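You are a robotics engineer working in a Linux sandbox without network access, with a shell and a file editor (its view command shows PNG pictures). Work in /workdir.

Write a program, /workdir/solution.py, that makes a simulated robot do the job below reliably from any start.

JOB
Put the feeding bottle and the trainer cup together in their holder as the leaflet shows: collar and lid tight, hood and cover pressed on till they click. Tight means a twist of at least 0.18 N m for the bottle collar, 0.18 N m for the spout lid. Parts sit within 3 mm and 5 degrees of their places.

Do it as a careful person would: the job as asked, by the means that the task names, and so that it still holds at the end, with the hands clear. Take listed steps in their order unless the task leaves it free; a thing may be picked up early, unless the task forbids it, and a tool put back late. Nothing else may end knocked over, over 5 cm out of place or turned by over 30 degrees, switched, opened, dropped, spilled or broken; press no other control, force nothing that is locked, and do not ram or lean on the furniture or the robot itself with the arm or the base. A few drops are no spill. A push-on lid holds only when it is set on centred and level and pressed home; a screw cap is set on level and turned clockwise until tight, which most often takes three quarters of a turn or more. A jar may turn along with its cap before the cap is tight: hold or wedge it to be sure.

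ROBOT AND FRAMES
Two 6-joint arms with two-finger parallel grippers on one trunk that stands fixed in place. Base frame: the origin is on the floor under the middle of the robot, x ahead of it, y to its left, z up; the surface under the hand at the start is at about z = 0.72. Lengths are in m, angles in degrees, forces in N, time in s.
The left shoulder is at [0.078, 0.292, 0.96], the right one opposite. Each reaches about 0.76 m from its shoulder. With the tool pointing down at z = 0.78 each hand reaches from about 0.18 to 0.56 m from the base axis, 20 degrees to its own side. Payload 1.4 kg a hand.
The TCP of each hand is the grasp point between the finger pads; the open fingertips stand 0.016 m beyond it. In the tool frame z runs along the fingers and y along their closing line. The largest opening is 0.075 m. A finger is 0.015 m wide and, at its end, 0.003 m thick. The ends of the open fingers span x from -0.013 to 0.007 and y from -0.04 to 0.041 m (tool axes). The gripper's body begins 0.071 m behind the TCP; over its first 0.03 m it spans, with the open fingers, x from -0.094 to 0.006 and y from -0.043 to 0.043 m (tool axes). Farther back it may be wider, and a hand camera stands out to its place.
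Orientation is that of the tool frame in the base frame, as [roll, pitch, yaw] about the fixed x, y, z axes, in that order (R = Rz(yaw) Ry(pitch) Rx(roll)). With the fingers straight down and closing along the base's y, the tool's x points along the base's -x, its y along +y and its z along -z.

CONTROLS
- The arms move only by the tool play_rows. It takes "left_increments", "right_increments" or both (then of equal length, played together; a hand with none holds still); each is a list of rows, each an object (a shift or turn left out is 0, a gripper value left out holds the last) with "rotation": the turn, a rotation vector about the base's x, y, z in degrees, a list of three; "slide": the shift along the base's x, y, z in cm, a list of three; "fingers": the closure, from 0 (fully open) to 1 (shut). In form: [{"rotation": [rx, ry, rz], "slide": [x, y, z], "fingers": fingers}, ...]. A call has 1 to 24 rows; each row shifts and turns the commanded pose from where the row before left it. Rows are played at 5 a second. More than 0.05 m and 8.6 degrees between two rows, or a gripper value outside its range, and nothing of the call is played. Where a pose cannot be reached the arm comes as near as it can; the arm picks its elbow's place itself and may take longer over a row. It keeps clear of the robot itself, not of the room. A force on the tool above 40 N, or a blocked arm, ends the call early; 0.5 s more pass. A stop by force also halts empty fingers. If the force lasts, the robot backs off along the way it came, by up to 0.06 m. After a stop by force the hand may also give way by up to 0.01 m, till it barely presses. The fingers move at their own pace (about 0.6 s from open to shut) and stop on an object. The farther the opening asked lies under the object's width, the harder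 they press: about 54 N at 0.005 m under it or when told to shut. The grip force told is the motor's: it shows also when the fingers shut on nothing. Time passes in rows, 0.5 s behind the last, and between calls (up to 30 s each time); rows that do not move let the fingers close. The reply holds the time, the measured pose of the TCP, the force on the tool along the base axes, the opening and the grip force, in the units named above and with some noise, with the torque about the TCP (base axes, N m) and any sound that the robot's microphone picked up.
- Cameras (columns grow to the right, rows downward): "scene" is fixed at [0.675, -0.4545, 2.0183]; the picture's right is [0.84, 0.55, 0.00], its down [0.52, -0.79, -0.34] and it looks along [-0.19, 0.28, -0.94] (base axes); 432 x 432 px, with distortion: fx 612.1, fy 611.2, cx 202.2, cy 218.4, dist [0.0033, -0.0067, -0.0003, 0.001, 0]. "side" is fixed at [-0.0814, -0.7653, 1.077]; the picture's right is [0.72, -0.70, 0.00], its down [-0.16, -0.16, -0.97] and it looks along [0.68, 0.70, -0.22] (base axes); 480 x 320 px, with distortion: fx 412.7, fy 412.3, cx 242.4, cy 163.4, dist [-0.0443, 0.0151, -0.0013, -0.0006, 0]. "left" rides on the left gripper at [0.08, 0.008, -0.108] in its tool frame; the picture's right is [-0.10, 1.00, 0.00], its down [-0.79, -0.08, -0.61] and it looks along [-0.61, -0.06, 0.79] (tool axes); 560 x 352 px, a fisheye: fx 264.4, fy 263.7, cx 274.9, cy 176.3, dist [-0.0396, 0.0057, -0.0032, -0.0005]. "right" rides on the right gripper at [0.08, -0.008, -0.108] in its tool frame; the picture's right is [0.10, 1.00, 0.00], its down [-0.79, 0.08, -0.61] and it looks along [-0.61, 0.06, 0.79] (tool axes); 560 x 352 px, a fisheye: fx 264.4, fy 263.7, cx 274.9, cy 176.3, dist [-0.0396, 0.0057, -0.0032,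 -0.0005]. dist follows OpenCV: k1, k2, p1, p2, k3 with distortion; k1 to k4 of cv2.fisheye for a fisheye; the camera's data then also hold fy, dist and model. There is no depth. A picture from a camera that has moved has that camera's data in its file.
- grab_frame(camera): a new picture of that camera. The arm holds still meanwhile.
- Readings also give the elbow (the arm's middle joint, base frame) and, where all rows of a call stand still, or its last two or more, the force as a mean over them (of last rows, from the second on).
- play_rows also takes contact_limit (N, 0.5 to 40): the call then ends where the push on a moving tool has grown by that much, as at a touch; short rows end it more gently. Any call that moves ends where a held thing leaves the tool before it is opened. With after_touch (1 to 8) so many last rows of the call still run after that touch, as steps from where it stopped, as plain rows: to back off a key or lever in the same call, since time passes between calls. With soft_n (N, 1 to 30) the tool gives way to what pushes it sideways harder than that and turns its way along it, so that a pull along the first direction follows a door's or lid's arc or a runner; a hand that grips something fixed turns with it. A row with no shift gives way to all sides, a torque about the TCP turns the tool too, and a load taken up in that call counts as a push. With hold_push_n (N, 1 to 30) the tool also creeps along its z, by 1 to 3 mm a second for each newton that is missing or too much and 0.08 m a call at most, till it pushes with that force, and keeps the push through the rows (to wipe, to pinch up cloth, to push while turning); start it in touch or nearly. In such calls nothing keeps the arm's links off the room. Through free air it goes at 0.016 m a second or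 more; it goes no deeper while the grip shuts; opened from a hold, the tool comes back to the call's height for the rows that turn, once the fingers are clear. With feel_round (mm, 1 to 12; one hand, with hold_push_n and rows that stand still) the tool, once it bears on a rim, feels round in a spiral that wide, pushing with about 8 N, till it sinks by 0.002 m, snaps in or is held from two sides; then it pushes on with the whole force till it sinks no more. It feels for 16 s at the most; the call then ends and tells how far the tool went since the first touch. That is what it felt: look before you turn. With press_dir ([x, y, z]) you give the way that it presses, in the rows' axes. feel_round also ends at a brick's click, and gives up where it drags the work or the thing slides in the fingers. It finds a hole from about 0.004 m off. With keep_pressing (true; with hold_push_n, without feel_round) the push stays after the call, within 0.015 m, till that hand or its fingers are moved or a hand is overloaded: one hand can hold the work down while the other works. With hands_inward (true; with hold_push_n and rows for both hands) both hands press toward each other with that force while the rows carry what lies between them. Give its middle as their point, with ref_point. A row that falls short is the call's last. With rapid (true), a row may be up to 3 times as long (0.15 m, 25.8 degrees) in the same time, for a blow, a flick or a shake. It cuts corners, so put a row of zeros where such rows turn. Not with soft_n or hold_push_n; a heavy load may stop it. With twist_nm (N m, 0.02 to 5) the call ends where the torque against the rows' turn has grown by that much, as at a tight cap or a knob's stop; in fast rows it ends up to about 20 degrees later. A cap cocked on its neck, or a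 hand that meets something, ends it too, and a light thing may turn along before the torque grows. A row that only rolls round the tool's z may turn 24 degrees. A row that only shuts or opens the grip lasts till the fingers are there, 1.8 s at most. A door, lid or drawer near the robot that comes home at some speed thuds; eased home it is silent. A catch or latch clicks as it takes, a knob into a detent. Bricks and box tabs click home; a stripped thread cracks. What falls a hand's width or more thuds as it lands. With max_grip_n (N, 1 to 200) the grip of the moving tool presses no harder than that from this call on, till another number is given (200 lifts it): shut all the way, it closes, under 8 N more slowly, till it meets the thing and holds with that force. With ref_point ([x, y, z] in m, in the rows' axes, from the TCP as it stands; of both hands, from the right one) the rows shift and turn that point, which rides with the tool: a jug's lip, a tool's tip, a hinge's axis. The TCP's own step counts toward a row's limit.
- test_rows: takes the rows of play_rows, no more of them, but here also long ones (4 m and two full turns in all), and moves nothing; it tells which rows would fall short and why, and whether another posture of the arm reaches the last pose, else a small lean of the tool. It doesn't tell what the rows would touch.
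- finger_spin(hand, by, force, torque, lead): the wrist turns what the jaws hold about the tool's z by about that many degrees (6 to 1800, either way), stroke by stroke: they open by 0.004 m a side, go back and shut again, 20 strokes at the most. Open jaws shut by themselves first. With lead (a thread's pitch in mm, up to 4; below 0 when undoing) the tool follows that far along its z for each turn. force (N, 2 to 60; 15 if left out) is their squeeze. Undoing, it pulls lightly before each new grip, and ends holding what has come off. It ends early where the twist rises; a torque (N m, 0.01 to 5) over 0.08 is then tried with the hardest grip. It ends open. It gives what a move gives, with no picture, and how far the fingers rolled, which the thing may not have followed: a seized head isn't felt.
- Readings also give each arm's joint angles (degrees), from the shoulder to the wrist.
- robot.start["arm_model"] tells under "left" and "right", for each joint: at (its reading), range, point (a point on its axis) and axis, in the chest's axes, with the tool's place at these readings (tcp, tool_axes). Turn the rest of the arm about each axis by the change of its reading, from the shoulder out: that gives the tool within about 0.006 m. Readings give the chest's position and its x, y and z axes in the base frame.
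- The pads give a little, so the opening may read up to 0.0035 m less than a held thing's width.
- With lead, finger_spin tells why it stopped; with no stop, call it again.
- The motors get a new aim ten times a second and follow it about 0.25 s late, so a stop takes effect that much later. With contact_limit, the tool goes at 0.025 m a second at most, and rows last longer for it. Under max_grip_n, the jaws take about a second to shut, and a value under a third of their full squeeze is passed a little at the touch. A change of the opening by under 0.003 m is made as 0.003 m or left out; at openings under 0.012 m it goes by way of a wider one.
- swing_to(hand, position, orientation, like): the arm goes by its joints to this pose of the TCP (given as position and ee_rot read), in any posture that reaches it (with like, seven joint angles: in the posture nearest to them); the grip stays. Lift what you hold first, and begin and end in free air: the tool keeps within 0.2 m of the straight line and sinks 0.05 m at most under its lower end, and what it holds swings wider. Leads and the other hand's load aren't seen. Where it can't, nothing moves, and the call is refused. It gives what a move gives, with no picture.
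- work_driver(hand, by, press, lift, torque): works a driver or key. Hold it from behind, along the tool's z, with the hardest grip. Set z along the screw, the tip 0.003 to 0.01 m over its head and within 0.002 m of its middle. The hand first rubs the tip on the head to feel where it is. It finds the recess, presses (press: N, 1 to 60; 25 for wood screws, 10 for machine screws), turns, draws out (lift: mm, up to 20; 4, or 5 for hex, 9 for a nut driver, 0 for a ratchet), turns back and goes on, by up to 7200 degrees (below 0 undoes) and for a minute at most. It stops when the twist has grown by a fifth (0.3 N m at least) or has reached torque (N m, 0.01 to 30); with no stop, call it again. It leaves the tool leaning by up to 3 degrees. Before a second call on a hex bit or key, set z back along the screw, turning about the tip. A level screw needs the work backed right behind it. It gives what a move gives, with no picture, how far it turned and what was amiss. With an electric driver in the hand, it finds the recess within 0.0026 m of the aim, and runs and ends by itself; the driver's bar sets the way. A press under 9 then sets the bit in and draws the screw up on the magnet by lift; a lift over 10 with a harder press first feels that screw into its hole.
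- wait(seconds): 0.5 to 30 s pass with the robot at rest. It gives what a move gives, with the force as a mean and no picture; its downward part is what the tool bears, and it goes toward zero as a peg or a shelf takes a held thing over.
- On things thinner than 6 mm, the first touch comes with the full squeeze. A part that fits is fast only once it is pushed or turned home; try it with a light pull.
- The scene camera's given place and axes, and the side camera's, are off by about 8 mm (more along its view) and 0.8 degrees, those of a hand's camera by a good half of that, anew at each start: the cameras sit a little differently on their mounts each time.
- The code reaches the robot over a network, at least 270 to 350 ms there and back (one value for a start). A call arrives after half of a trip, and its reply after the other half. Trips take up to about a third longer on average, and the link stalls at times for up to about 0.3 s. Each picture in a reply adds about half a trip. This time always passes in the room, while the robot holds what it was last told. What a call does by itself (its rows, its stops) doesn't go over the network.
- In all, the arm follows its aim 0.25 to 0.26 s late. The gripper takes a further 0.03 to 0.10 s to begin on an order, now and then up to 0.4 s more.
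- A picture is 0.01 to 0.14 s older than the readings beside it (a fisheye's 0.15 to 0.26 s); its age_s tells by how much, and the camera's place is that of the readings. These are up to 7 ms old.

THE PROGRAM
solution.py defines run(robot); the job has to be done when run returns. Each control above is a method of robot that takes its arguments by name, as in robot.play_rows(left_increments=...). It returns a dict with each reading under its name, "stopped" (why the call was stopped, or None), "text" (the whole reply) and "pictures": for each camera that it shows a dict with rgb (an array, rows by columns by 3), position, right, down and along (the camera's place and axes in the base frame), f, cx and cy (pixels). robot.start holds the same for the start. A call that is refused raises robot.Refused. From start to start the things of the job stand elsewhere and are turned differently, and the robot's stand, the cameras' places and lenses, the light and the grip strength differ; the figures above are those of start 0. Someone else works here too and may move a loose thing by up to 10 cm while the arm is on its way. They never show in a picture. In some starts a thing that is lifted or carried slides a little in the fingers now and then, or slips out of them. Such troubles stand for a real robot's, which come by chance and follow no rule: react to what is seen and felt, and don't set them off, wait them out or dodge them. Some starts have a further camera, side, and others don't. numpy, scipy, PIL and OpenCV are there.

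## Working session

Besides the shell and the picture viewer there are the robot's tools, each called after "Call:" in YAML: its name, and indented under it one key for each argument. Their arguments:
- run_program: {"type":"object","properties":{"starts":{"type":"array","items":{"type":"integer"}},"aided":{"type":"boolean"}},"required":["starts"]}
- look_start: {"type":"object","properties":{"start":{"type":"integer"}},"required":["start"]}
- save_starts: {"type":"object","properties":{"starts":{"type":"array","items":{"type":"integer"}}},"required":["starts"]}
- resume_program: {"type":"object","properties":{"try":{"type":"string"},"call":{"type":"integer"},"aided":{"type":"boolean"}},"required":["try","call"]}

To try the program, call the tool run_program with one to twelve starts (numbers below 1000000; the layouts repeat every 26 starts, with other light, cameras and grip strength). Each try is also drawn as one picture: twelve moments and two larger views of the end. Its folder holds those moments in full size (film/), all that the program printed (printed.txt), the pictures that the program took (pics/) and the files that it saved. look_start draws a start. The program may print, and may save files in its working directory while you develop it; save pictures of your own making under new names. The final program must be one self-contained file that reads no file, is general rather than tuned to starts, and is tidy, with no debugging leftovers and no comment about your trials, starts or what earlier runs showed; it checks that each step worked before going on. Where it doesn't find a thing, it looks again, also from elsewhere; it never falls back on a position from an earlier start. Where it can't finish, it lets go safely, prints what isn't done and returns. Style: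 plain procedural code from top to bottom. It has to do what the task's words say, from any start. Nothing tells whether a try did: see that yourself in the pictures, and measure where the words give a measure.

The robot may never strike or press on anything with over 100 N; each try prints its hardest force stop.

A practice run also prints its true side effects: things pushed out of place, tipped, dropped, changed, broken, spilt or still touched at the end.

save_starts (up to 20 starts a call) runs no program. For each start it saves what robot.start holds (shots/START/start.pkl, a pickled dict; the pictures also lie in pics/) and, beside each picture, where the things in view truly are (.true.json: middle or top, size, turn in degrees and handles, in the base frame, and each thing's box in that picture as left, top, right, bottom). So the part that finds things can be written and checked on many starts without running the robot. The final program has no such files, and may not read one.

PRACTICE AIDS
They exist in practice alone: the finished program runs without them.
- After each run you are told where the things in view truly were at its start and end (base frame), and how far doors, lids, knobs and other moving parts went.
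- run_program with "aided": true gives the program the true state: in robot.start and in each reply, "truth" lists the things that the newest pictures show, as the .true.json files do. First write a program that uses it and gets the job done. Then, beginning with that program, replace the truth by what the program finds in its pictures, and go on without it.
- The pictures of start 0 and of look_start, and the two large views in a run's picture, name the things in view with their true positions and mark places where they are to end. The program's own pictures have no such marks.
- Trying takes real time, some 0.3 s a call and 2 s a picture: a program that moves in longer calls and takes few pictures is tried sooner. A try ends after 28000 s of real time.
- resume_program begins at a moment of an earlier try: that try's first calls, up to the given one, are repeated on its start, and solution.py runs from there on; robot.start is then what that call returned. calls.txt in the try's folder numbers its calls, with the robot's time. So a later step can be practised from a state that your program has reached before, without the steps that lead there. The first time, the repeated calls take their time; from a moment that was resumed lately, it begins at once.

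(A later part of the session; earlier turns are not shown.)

```bash
cd /workdir && cat src/f_job.py
```

```text
# ---------------------------------------------------------------- looking round

SEARCH_ORDER = ["cup", "ring", "lid", "cover", "vent", "hood", "teat", "bottle", "collar"]
VIEWS = [(-0.09, 0.11, 0), (-0.06, 0.17, -25), (-0.1, 0.04, 0), (-0.03, 0.28, -50), (-0.16, 0.22, 0)]


def inspect(hand, view, sought=None):
    """Looks over one side of the tray, forgets the parts that are gone from their places and searches for all unknown ones.
    The sought part may also be lying, or have dropped onto its seat."""
    x, y, yaw = view
    park(OTHER[hand])
    tray = pose_of("tray")
    travel(hand, tool_pose(apply(tray, (x, y * SIDE[hand], 0.21)), yaw_of(tray) + yaw * SIDE[hand], 15), FULL_OPENING)
    pic = take_picture(hand)
    if not NOW[hand].get("placed"):
        NOW[hand]["placed"] = find_tray(pic)
    if NOW[hand]["placed"]:
        missed = fit([pic], KNOWN | {hand})[1]
        if "holder" in missed:
            find_holder(pic)
        KNOWN.difference_update(name for name in missed & loose_parts() if level_distance(pose_of(name), pose_of(hand + " camera")) < 0.33)
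        for name in SEARCH_ORDER:
            if name not in KNOWN:
                search(pic, name, *((LEANS[name], perches_of(name)) if name == sought else ()))
        fit([pic], KNOWN | {hand})


def survey():
    """Finds tray, holder and parts, and with them how far each hand is from its readings."""
    for hand in HANDS:
        park(hand)
        pictures, parked = [NOW["robot"].start["pictures"][hand]], pose_of(hand)
        for degrees in (0, 20, -15, 35):
            travel(hand, swung(parked, parked[:3, 3], degrees * SIDE[hand]))
            pictures.append(take_picture(hand))
            if find_fingers(hand, pictures):
                break
        else:
            raise Trouble(f"the {hand} hand's camera does not see its fingers")
    find_tray(take_picture("scene"))
    for hand in HANDS:
        for number, view in enumerate(VIEWS):
            if number < 2 or not NOW[hand]["placed"]:
                inspect(hand, view)
        if not NOW[hand]["placed"]:
            raise Trouble(f"the {hand} hand's camera does not find the tray")


def examine(name):
    """Looks at a part closely from two sides, to tell how it stands or lies."""
    middle = apply(pose_of(name), SURFACE[name].mean(0))
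    hand = "left" if middle[1] > pose_of("holder")[1, 3] else "right"
    park(OTHER[hand])
    solids, points, trials = hand_solids(hand, FULL_OPENING), obstacles(hand), []
    for yaw in bearing_from(hand, middle) + np.array([-30, 30]):
        views = [tool_pose(middle + yaw_turn(yaw) @ (-0.015, 0, height), yaw, 20) for height in np.arange(0.09, 0.22, 0.02)]
        travel(hand, next((T for T in views if clearance(solids, T, points) > 0.03), views[-1]), FULL_OPENING)
        pic = take_picture(hand)
        forget(name)
        fit([pic], KNOWN | {hand})
        again = [(score + share, T, sigmas) for score, first, sigmas in trials for share, T in best_fit([pic], name, [first], sigmas) if share > 0.55]
        trials = again or candidates(pic, name, LEANS[name], perches_of(name))
        print('NOTE examine', name, [(round(s, 2), round(lean_of(T))) for s, T, _ in sorted(trials, key=lambda t: -t[0])[:6]])
        accept(name, trials)


def locate(name):
    """Looks from one place after another till the part is found."""
    hands = sorted(HANDS, key=lambda hand: -SIDE[hand] * (pose_of(name)[1, 3] - pose_of("tray")[1, 3]))
    for hand, view in [(hand, view) for views in (VIEWS[:2], VIEWS[2:]) for hand in hands for view in views]:
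        if name not in KNOWN:
            inspect(hand, view, name)
            if name in KNOWN:
                examine(name)
    return name in KNOWN


# ---------------------------------------------------------------- taking a part to its seat

# For each part: what it goes on and where it comes to rest there; how far above that seat it is clear of everything (entry)
# and where it has to be well centred (catch); the height of the fingertips on it, its width there and the grip force;
# how far it sinks when it is screwed or snapped on, and the push that this takes.
STEPS = dict(
    bottle=dict(base="holder", seat=(0, 0.052, 0.005), entry=0.018, catch=0.018, tips=0.082, width=0.052, force=25),
    vent=dict(base="bottle", seat=(0, 0, 0.0495), entry=0.079, catch=0.011, tips=0.0822, width=0.017, force=15),
    teat=dict(base="vent", seat=(0, 0, 0.0806), entry=0.009, catch=0.009, tips=0.0055, width=0.027, force=6, squeezed=0.025),
    collar=dict(base="bottle", seat=(0, 0, 0.1215), entry=0.050, catch=0.011, tips=0.005, width=0.049, force=25, screw=0.004, push=26),
    hood=dict(base="collar", seat=(0, 0, 0.0204), entry=0.035, catch=0.005, tips=0.007, width=0.0476, force=18, snap=0.002, push=28),
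    cup=dict(base="holder", seat=(0, -0.052, 0.005), entry=0.018, catch=0.018, tips=0.048, width=0.056, force=25),
    ring=dict(base="cup", seat=(0, 0, 0.068), entry=0.067, catch=0.022, tips=-0.004, width=0.0566, force=20),
    lid=dict(base="cup", seat=(0, 0, 0.076), entry=0.014, catch=0.014, tips=0.008, width=0.056, force=25, screw=0.004, push=22),
    cover=dict(base="lid", seat=(0, 0, 0.0242), entry=0.025, catch=0.006, tips=0.007, width=0.0546, force=18, snap=0.002, push=26),
)
# A lying ring leaves no room for a grip across it, so it is pinched by its wall: this far from its axis, and this thick.
WALL_RADIUS, WALL_WIDTH = 0.0255, 0.007
PUSHES = (6, 12, 18, 24, 30, 36, 42, 42)
TIGHT_TWIST = 0.27
SEATED = set()
MISSED_GRASPS = []


def jar_of(name):
    return name if STEPS[name]["base"] == "holder" else jar_of(STEPS[name]["base"])


def seat_of(name, yaw=0.0):
    """The pose in which the part comes to rest."""
    return pose(apply(pose_of(STEPS[name]["base"]), STEPS[name]["seat"]), yaw_turn(yaw))


def perches_of(name):
    """Poses of a part that has dropped onto its seat or is caught above it."""
    yaws = range(0, 180, 15) if name == "ring" else [0]
    return [raised(seat_of(name, yaw), height) for yaw in yaws for height in (0, STEPS[name]["catch"])]


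def off_seat(name):
    """How far the part is from its seat, sideways and in height, and how far it leans against its base."""
    T = inverse(pose_of(STEPS[name]["base"])) @ pose_of(name)
    off = T[:3, 3] - STEPS[name]["seat"]
    return np.hypot(off[0], off[1]), off[2], lean_of(T)


def on_seat(name):
    sideways, height, lean = off_seat(name)
    return sideways < 0.003 and -0.004 - STEPS[name].get("screw", 0.001) < height < 0.003 and lean < 5


def width_of(name):
    return WALL_WIDTH if name == "ring" and NOW.get("by wall") else STEPS[name]["width"]


def opening_for(name):
    return min(FULL_OPENING, width_of(name) + (0.012 if width_of(name) < 0.02 else 0.02))


def grips_on(name, standing):
    """Poses of the tool in the part's frame, each with its cost. They may all be swung about the part's axis."""
    tips = STEPS[name]["tips"] * UP
    if standing:
        return [((tilt - 22) / 10, tool_pose(tips, 0, tilt)) for tilt in (22, 30, 38, 46, 54)]
    places, tilts = [pose(tips + 0.0065 * UP)], range(-178, 180, 10)
    if NOW["by wall"]:
        places = [places[0] @ pose((0, WALL_RADIUS, 0), turn(np.radians([roll, 0, 0])) @ yaw_turn(flip)) for roll in (0, -90) for flip in (0, 180)]
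        tilts = range(-26, 55, 8)
    return [(abs(tilt - 22) / 20 + 6 * (1 - depth), place @ tool_pose(np.zeros(3), 0, tilt) @ pose(depth * (FINGERTIP - PADS)))
            for place in places for tilt in tilts for depth in (1, 0.65)]


def upright_grasp(name, yaw, tilt):
    return tool_pose(apply(pose_of(name), STEPS[name]["tips"] * UP), yaw, tilt)


def touches_only_pads(name, grip):
    points, gap = SURFACE[name], 0.002 if name == "ring" else 0.0004
    wide = points[np.hypot(points[:, 0], points[:, 1]) > STEPS[name]["width"] / 2 + 0.002]
    return (clearance(PALM + WRIST, grip, points, -1) > 0.005 and clearance(gripper_solids(width_of(name)), grip, wide, -1) > gap
            and clearance(gripper_solids(opening_for(name)), grip, points, -1) > gap)


def hold_cost(hand, T, solids, points, lift, push=0):
    """How awkward and cramped it is to have the tool at T and to lift it from there (inf if that cannot be done)."""
    awkward = abs(wrapped(tool_yaw(T) - bearing_from(hand, T[:3, 3])))
    if awkward > 112 or clearance(solids[:6], T, points, ground_at(T[:3, 3])) < 0.0015 or clearance(solids[6:], T, points) < 0.008:
        return np.inf
    room = clearance(solids, T, points, -1)
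    if room < 0.002 or not (reachable(hand, T, 0.8 * push, 4) and reachable(hand, raised(T, lift), 0, 4)):
        return np.inf
    stretched = not (reachable(hand, T, push) and reachable(hand, raised(T, lift)))
    return awkward / 40 + 150 * max(0, 0.02 - room) + 6 * stretched + 1.2 * (not reachable(hand, raised(T, lift + 0.04)))


def best_seating(name, hand, grip):
    """The cost of seating the part with this grip on it, and the part's yaw that suits the hand best."""
    step, stack = STEPS[name], [part for part in with_load(jar_of(name)) if part != name]
    below = np.vstack([apply(pose_of(part), SURFACE[part]) for part in stack + ["holder"]])
    height = step["catch"] + 0.009 if NOW["by wall"] else 0
    if abs(grip[2, 1]) > 0.5 or clearance(gripper_solids(width_of(name)) + WRIST, raised(seat_of(name), height) @ grip, below, -1) < -0.002:
        return np.inf, 0
    solids, points = gripper_solids(opening_for(name)) + WRIST, obstacles(hand, stack + [name, OTHER[hand]])
    lift, push = step["entry"] + 0.016 - height, step["push"] if "snap" in step else 0
    return min((hold_cost(hand, raised(seat_of(name, yaw), height) @ grip, solids, points, lift, push), yaw) for yaw in range(0, 360, 15))


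def plan_grasp(name):
    """Chooses the hand and the tool's pose on a standing or lying part: best one with which the part can be seated at once."""
    part, standing = pose_of(name), lean_of(pose_of(name)) < 25
    NOW["by wall"] = name == "ring" and not standing
    if standing:
        part = pose(apply(part, STEPS[name]["tips"] * UP) - STEPS[name]["tips"] * UP, yaw_turn(yaw_of(part)))
    options = []
    for hand, (way, (cost, grip)), yaw in product(HANDS, enumerate(grips_on(name, standing)), range(0, 360, 15 if standing else 6)):
        grasp = part @ swung(grip, np.zeros(3), yaw)
        if grasp[2, 2] < -0.5 and abs(grasp[2, 1]) < (0.8 if name == "ring" else 0.2):
            cost += 4 * abs(grasp[2, 1]) + (name == "ring") * abs(wrapped(yaw, 180)) / 45
            cost += 5 * max(0, -SIDE[hand] * (part[1, 3] - pose_of("holder")[1, 3]))
            options.append((cost + 3 * sum(distance(grasp, missed) < 0.05 for missed in MISSED_GRASPS), hand, way, grasp))
    best, seating = (np.inf, None, None), {}
    solids, points = gripper_solids(opening_for(name)) + WRIST, {hand: obstacles(hand, [name, OTHER[hand]]) for hand in HANDS}
    for cost, hand, way, grasp in sorted(options, key=lambda option: option[0]):
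        if cost + seating.get((hand, way), 0) < best[0]:
            cost += hold_cost(hand, grasp, solids, points[hand], 0.05)
            if cost < best[0] and touches_only_pads(name, inverse(part) @ grasp):
                if (hand, way) not in seating:
                    seating[hand, way] = min(15, best_seating(name, hand, inverse(part) @ grasp)[0])
                best = min(best, (cost + seating[hand, way], hand, grasp), key=lambda option: option[0])
    if best[0] == np.inf:
        raise Trouble(f"no hand can take the {name}")
    print(name, best[1], round(tilt_of(inverse(part) @ best[2])), 'yaw %.0f cost %.1f' % (tool_yaw(best[2]), best[0]))
    return best[1:]


def close_on(name, hand, force):
    """Shuts the fingers on the part. Unless it is a cap on its neck, it moves with the hand from now on."""
    set_fingers(hand, STEPS[name].get("squeezed", 0), force)
    if not max(EMPTY_OPENING, width_of(name) - 0.006) < NOW[hand]["opening"] < width_of(name) + 0.003:
        set_fingers(hand, opening_for(name))
        MISSED_GRASPS.append(pose_of(hand))
        SEATED.discard(name)
        forget(name)
        raise Trouble(f"the fingers do not hold the {name}")
    if name not in SEATED:
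        attach(name, hand, np.r_[0.0006, 0.003, 0.0004, np.radians([2, 1, 1])])
        if not NOW["by wall"]:
            centre_in_fingers(name)


def see_in_hand(name, hand, slide=0.0, pivot=0.0, watched=True):
    """Finds how the part sits in the fingers, with the hand's own camera and, where that is watching, the other hand's."""
    for slide, pivot in ((slide, pivot), (3, 8)):
        if NOW[hand]["opening"] < EMPTY_OPENING:
            raise Trouble(f"the {name} has slipped out of the fingers")
        loosen(name, slide, pivot)
        if name in look(*[hand, OTHER[hand]][:1 + watched]):
            return
    raise Trouble(f"the {name} is not seen in the fingers")


def height_to_clear(name, tool):
    """How far the tool has to rise till its fingertips are clear of the part."""
    return max(apply(pose_of(part), SURFACE[part])[:, 2].max() for part in with_load(name)) - apply(tool, FINGERTIP)[2] + 0.016


def take_hold(name, hand, grasp, force):
    """Brings the fingers round the part, looking at it on the way, and grips it. A lying part is approached along the fingers."""
    planned = pose_of(name)
    back, tips = UP if lean_of(planned) < 25 else -grasp[:3, 2], apply(inverse(planned) @ grasp, FINGERTIP)
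    above = (height_to_clear(name, grasp) + 0.004) / back[2]
    park(OTHER[hand])
    travel(hand, pose(above * back) @ grasp, opening_for(name))
    set_fingers(hand, opening_for(name))
    for heights in ((above, 0.008), (0,), ()):
        seen = look(hand) & ({name, jar_of(name)} if name in SEATED else {name})
        shift = apply(pose_of(name), tips) - apply(planned, tips)
        if np.linalg.norm(shift) > 0.012 or pose_of(name)[:3, 2] @ planned[:3, 2] < 0.96:
            raise Trouble(f"the {name} has been moved")
        if not seen:
            if name not in SEATED:
                forget(name)
            raise Trouble(f"the {name} is not where it was")
        for height in heights:
            settle(hand, pose(shift + height * back) @ grasp, min(0.0025, 0.001 + height / 5))
    close_on(name, hand, force)


def back_off(name, hand):
    glide(hand, raised(pose_of(hand), height_to_clear(name, pose_of(hand))), 0.01)


def leave(name, hand):
    """Lets go of a part that may come to rest in any way, so that it has to be found anew."""
    set_fingers(hand, opening_for(name))
    glide(hand, raised(pose_of(hand), 0.06), 0.01)
    forget(name)


def put_down(name, hand):
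    """Sets a held part on a free spot of the tray, as near to upright as the hand can turn it, else with its top to the robot.
    The vent tube is laid down."""
    solids, points = hand_solids(hand, opening_for(name)), obstacles(hand, [OTHER[hand]])
    spots = apply(pose_of("tray"), [(x, y, 0.001) for x in np.arange(-0.065, 0.07, 0.026) for y in np.arange(-0.225, 0.23, 0.025)])
    spots = [spot for spot in spots if np.linalg.norm(points[:, :2] - spot[:2], axis=1).min() > 0.03]
    turns = [tool_pose(np.zeros(3), yaw, tilt) for yaw in range(-135, 136, 15) for tilt in range(-38, 47, 4)]
    for T in sorted(turns, key=lambda T: abs(lean_of(T @ MEAN[name]) - 80 * (name == "vent")) + 20 * (T @ MEAN[name])[0, 2]):
        surface = apply(T @ MEAN[name], SURFACE[name])
        foot = np.r_[surface[:, :2].mean(0), surface[:, 2].min()]
        places = [pose(spot - foot) @ T for spot in spots]
        costs = [hold_cost(hand, place, solids[:-1], points, 0.03) + 4 * place[0, 3] if clearance(solids[-1:], place, points, -1) > 0.01 else np.inf
                 for place in places]
        if min(costs, default=np.inf) < np.inf:
            park(OTHER[hand])
            travel(hand, raised(places[np.argmin(costs)], 0.02))
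            settle(hand, places[np.argmin(costs)], 0.002)
            break
    else:
        raise Trouble(f"there is no room to put the {name} down")
    leave(name, hand)


def holding_pose(name, yaw, height):
    """Where the tool is when the part in it stands this high over its seat."""
    return raised(seat_of(name, yaw), height) @ inverse(MEAN[name])


def hover_over_seat(name, hand, yaw):
    """Carries the part over its seat, and brings the other hand's camera to watch from the side."""
    step = STEPS[name]
    for _ in range(3):
        seat = seat_of(name)
        park(OTHER[hand])
        travel(hand, holding_pose(name, yaw, step["entry"] + 0.014))
        watch(OTHER[hand], seat[:3, 3] + (step["catch"] + step["tips"] * (name == "vent")) * UP, step["entry"] + 0.014)
        see_in_hand(name, hand, 2, 3)
        if level_distance(seat, seat_of(name)) < 0.012:
            return
    raise Trouble(f"the seat of the {name} is not where it was")


def set_on(name, hand, yaw):
    """Lowers the held part onto its seat. Short dips, the later ones a little to each side, show when it is well centred."""
    entry, catch = STEPS[name]["entry"], STEPS[name]["catch"]
    hover_over_seat(name, hand, yaw)
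    if entry > catch:
        settle(hand, holding_pose(name, yaw, entry + 0.005), 0.002)
        settle(hand, holding_pose(name, yaw, catch + 0.012), 0.002)
        see_in_hand(name, hand, 1, 2)
    for dip in range(8):
        aside = pose(yaw_turn(144 * dip) @ (0.0008 * (dip > 2), 0, 0))
        if not reachable(hand, holding_pose(name, yaw, catch), margin=4):
            raise Trouble(f"the {name} has turned in the fingers")
        settle(hand, aside @ holding_pose(name, yaw, catch + 0.005), 0.001)
        see_in_hand(name, hand)
        settle(hand, aside @ holding_pose(name, yaw, catch + 0.003), 0.0006, 5)
        glide(hand, aside @ holding_pose(name, yaw, catch - 0.005), 0.002)
        see_in_hand(name, hand, 1, 5)
        _, height, lean = off_seat(name)
        print('dip %.1f %.1f' % (1000 * (height - catch), lean))
        if height < catch - 0.002 and lean < 5:
            break
        glide(hand, raised(pose_of(hand), 0.009), 0.003)
    else:
        raise Trouble(f"the {name} does not go on")
    glide(hand, holding_pose(name, yaw, 0.006 if name == "ring" else -0.002), 0.002)
    see_in_hand(name, hand, 1, 3)
    print('down', np.array(off_seat(name)) * (1000, 1000, 1))


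def slip_on(name, hand, yaw):
    """The finger inside a pinched ring cannot pass the neck, so the ring is let go well centred just over it."""
    hover_over_seat(name, hand, yaw)
    for height, tolerance in ((0.03, 0.002), (0.012, 0.001), (0.009, 0.0006)):
        settle(hand, holding_pose(name, yaw, STEPS[name]["catch"] + height), tolerance, 5)
        see_in_hand(name, hand)
    leave(name, hand)


def press_home(name, hand):
    """Pushes harder and harder till the click is heard."""
    set_fingers(hand, 0, 30)
    T = pose_of(hand)
    for push in PUSHES:
        if not NOW["clicked"]:
            follow(hand, [T] * 3, np.linspace(push - 4, push, 3), pressing=True)
    if not NOW["clicked"]:
        raise Trouble(f"the {name} does not click")
    SEATED.add(name)


def rest_on_base(name):
    """From now on the part moves with its base, and is expected on its seat."""
    step = STEPS[name]
    attach(name, step["base"], spread(2, 6, 4, 1))
    seat = np.subtract(step["seat"], step.get("snap", 0) * UP)
    sigmas = spread(2, 0.5, 0.3, 0) if step["base"] == "holder" else spread(1, 2, 1.5, 0)
    impose(name, np.eye(6)[:5], np.r_[seat - MEAN[name][:3, 3], np.cross(MEAN[name][:3, 2], UP)[:2]], sigmas[:5])


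def release(name, hand):
    ease_off(hand)
    set_fingers(hand, opening_for(name))
    rest_on_base(name)
    doubt(jar_of(name), spread(0.7, 0, 0, 0))
    back_off(name, hand)
    if name not in look(hand, OTHER[hand]) and name not in SEATED:
        forget(name)
        raise Trouble(f"the {name} is not seen on its seat")
    print('rest', np.array(off_seat(name)) * (1000, 1000, 1))
    if not on_seat(name):
        raise Trouble(f"the {name} does not sit right")


def bring(name):
    """Takes the part from wherever it is to its seat. If the first grip does not allow that, it is only stood up."""
    if on_seat(name) and "snap" not in STEPS[name]:
        rest_on_base(name)
        return SEATED.add(name)
    hand, grasp = plan_grasp(name)
    take_hold(name, hand, grasp, STEPS[name]["force"])
    see_in_hand(name, hand, watched=False)
    glide(hand, raised(pose_of(hand), 0.045 if name == "vent" else 0.02), 0.008)
    see_in_hand(name, hand, watched=False)
    cost, yaw = best_seating(name, hand, inverse(MEAN[name]))
    if cost == np.inf:
        return put_down(name, hand)
    if NOW["by wall"]:
        return slip_on(name, hand, yaw)
    NOW["clicked"] = False
    set_on(name, hand, yaw)
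    if "snap" in STEPS[name]:
        press_home(name, hand)
    release(name, hand)
    SEATED.add(name)


# ---------------------------------------------------------------- screwing

def plan_turning(name):
    """The hand and tilt that can turn the cap far in one stroke and push on it, with the tool's lowest and highest yaw."""
    solids, options = gripper_solids(opening_for(name)) + WRIST, []
    for hand in HANDS:
        points = obstacles(hand, with_load(jar_of(name)) + [OTHER[hand]])
        detour = 60 * level_distance(pose_of(hand), pose_of(name))
        for tilt in (22, 26, 30, 38):
            free = []
            for yaw in bearing_from(hand, pose_of(name)[:3, 3]) + np.arange(-65, 66, 5):
                grasp = upright_grasp(name, yaw, tilt)
                free = free + [yaw] if reachable(hand, grasp, STEPS[name]["push"]) and clearance(solids, grasp, points) > 0.012 else []
                if len(free) > 10:
                    options.append((2 * tilt + detour - 5 * len(free), hand, tilt, free[0], free[-1]))
    if not options:
        raise Trouble(f"no hand can turn the {name}")
    print('turning', min(options)[1:])
    return min(options)[1:]


def open_on_cap(name, hand):
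    """Lets go of a cap that is on its neck, and looks where it and its jar are now."""
    ease_off(hand)
    set_fingers(hand, opening_for(name))
    doubt("holder", spread(0.5, 0, 0, 0.5))
    doubt(jar_of(name), spread(1.5, 0, 0, 0))
    sunk = np.clip(-off_seat(name)[1], 0, STEPS[name]["screw"])
    believe(name, pose(STEPS[name]["seat"] - sunk * UP), spread(0.6, 1.5, 0.7, 0))
    if name == "lid":
        doubt("ring", spread(0.3, 0.3, 0.3, 40))
    if not look(hand) & {name, jar_of(name)}:
        raise Trouble(f"the {name} is not seen between the fingers")


def swing_round(name, hand, tilt, yaw):
    """Swings the open fingers round the cap to this yaw."""
    start = tool_yaw(pose_of(hand))
    follow(hand, [upright_grasp(name, between, tilt) for between in np.linspace(start, yaw, int(abs(yaw - start) / 6) + 2)[1:]])


def regrip(name, hand, tilt, yaw):
    swing_round(name, hand, tilt, yaw)
    look(hand)
    settle(hand, upright_grasp(name, yaw, tilt), 0.001)
    close_on(name, hand, 200)


def turn_cap(name, hand, by):
    T, centre = pose_of(hand), pose_of(name)[:3, 3]
    follow(hand, [swung(T, centre, a) for a in np.linspace(0, by, int(abs(by) / 6) + 2)], 4)
    return swung(T, centre, by)


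def handles_off():
    """The angle between the ring's handles and the holder's length."""
    return wrapped(yaw_of(pose_of("ring")) - yaw_of(pose_of("holder")) - 90, 180)


def align_handles(hand, tilt, low, high):
    """Turns the closed cup in its socket till the handles lie along the holder."""
    for _ in range(6):
        print('handles off', handles_off())
        if abs(handles_off()) < 2:
            return
        by = -np.clip(handles_off(), low - high, high - low)
        regrip("lid", hand, tilt, (low + high - by) / 2)
        turn_cap("lid", hand, by)
        open_on_cap("lid", hand)
    raise Trouble("the handles do not lie along the holder")


def screw_tight(name):
    """Turns the cap stroke by stroke. At each stroke's end a firm push wedges the jar in its socket and the twist is read."""
    (hand, tilt, low, high), push = plan_turning(name), STEPS[name]["push"]
    easy = np.clip(bearing_from(hand, pose_of(name)[:3, 3]) + 20, low + 20, high)
    take_hold(name, hand, upright_grasp(name, easy, tilt), 200)
    turn_cap(name, hand, low - easy)
    open_on_cap(name, hand)
    for _ in range(18):
        regrip(name, hand, tilt, high)
        T, centre = turn_cap(name, hand, low - high + 36), pose_of(name)[:3, 3]
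        follow(hand, [T] * 4, np.linspace(10, push, 4))
        twists = [follow(hand, [swung(T, centre, -first - a) for a in (3, 6, 9, 12)], push)[hand + "_torque"][2] for first in (0, 12, 24)]
        print('twists', twists)
        open_on_cap(name, hand)
        if np.mean(twists) > TIGHT_TWIST:
            break
    else:
        raise Trouble(f"the {name} does not get tight")
    if name == "lid":
        align_handles(hand, tilt, low, high)
    swing_round(name, hand, tilt, easy)
    back_off(name, hand)
    look(hand)
    print('rest', np.array(off_seat(name)) * (1000, 1000, 1))
    if not on_seat(name) or off_seat(name)[1] > -0.3 * STEPS[name]["screw"]:
        raise Trouble(f"the {name} has not gone down its thread")


# ---------------------------------------------------------------- the job

def let_go(name):
    """After a mishap: puts down what a hand still holds, opens the fingers and takes both hands away."""
    for hand in sorted(HANDS, key=lambda hand: level_distance(pose_of(hand), pose_of(name))):
        ease_off(hand)
        if name in SEATED:
            set_fingers(hand, opening_for(name))
        elif CARRIER.get(name) == hand and NOW[hand]["opening"] > EMPTY_OPENING:
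            put_down(name, hand)
        elif CARRIER.get(name) == hand:
            forget(name)
    if name in CARRIER and name not in SEATED:
        attach(name, None, spread(0.5, 0.5, 0.5, 0))
    for hand in sorted(HANDS, key=lambda hand: level_distance(pose_of(hand), pose_of("holder"))):
        park(hand)


def give_up(hand):
    """The last resort: lowers what the hand holds till it touches, opens the fingers and lifts them."""
    for name in carried_by(hand):
        gap = apply(pose_of(name), SURFACE[name])[:, 2].min() - TABLE
        follow(hand, line_to(hand, raised(pose_of(hand), -gap), 0.01), pressing=True, contact_limit=10)
    ease_off(hand)
    set_fingers(hand, FULL_OPENING)
    glide(hand, raised(pose_of(hand), 0.08), 0.01)


def fit_part(name):
    """Seats and fastens one part, beginning anew after a mishap. True if that is done."""
    mishap = False
    for _ in range(10):
        try:
            if mishap:
                let_go(name)
                mishap = False
            if name not in SEATED:
                if not locate(name):
                    print(f"The {name} is not to be found.")
                    return False
                bring(name)
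            if name in SEATED:
                if "screw" in STEPS[name]:
                    screw_tight(name)
                return True
        except Trouble as trouble:
            print(f"Trouble: {trouble}.")
            mishap = True
    let_go(name)
    return False


def look_over():
    """Looks at bottle and cup from both sides. Returns the parts that are not as the leaflet shows."""
    for name in PARTS:
        doubt(name, spread(0.5, 0.5, 0.5, 3))
    seen = set()
    for hand in HANDS:
        park(OTHER[hand])
        travel(hand, tool_pose(apply(pose_of("holder"), (-0.09, 0.1 * SIDE[hand], 0.19)), -25 * SIDE[hand], 25), FULL_OPENING)
        seen |= look(hand)
    amiss = [name for name in PARTS if not on_seat(name) or name in ("hood", "cover") and name not in seen]
    print('NOTE final', [n for n in PARTS if n not in seen], amiss, round(handles_off(), 1))
    return amiss or (["ring"] if abs(handles_off()) > 3.2 else [])


def run(robot):
    start_belief(robot)
    SEATED.clear()
    MISSED_GRASPS.clear()
    to_do = list(PARTS)
    try:
        survey()
        while to_do and fit_part(to_do[0]):
            to_do.pop(0)
        to_do = to_do or look_over()
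        if to_do == ["ring"] and fit_part("lid"):
            to_do = look_over()
        for hand in sorted(HANDS, key=lambda hand: level_distance(pose_of(hand), pose_of("holder"))):
            park(hand)
    except Trouble as trouble:
        print(f"Giving up: {trouble}.")
        for hand in HANDS:
            with suppress(Trouble):
                give_up(hand)
    print("Not done: " + ", ".join(to_do) + "." if to_do else "The bottle and the cup are put together.")
```

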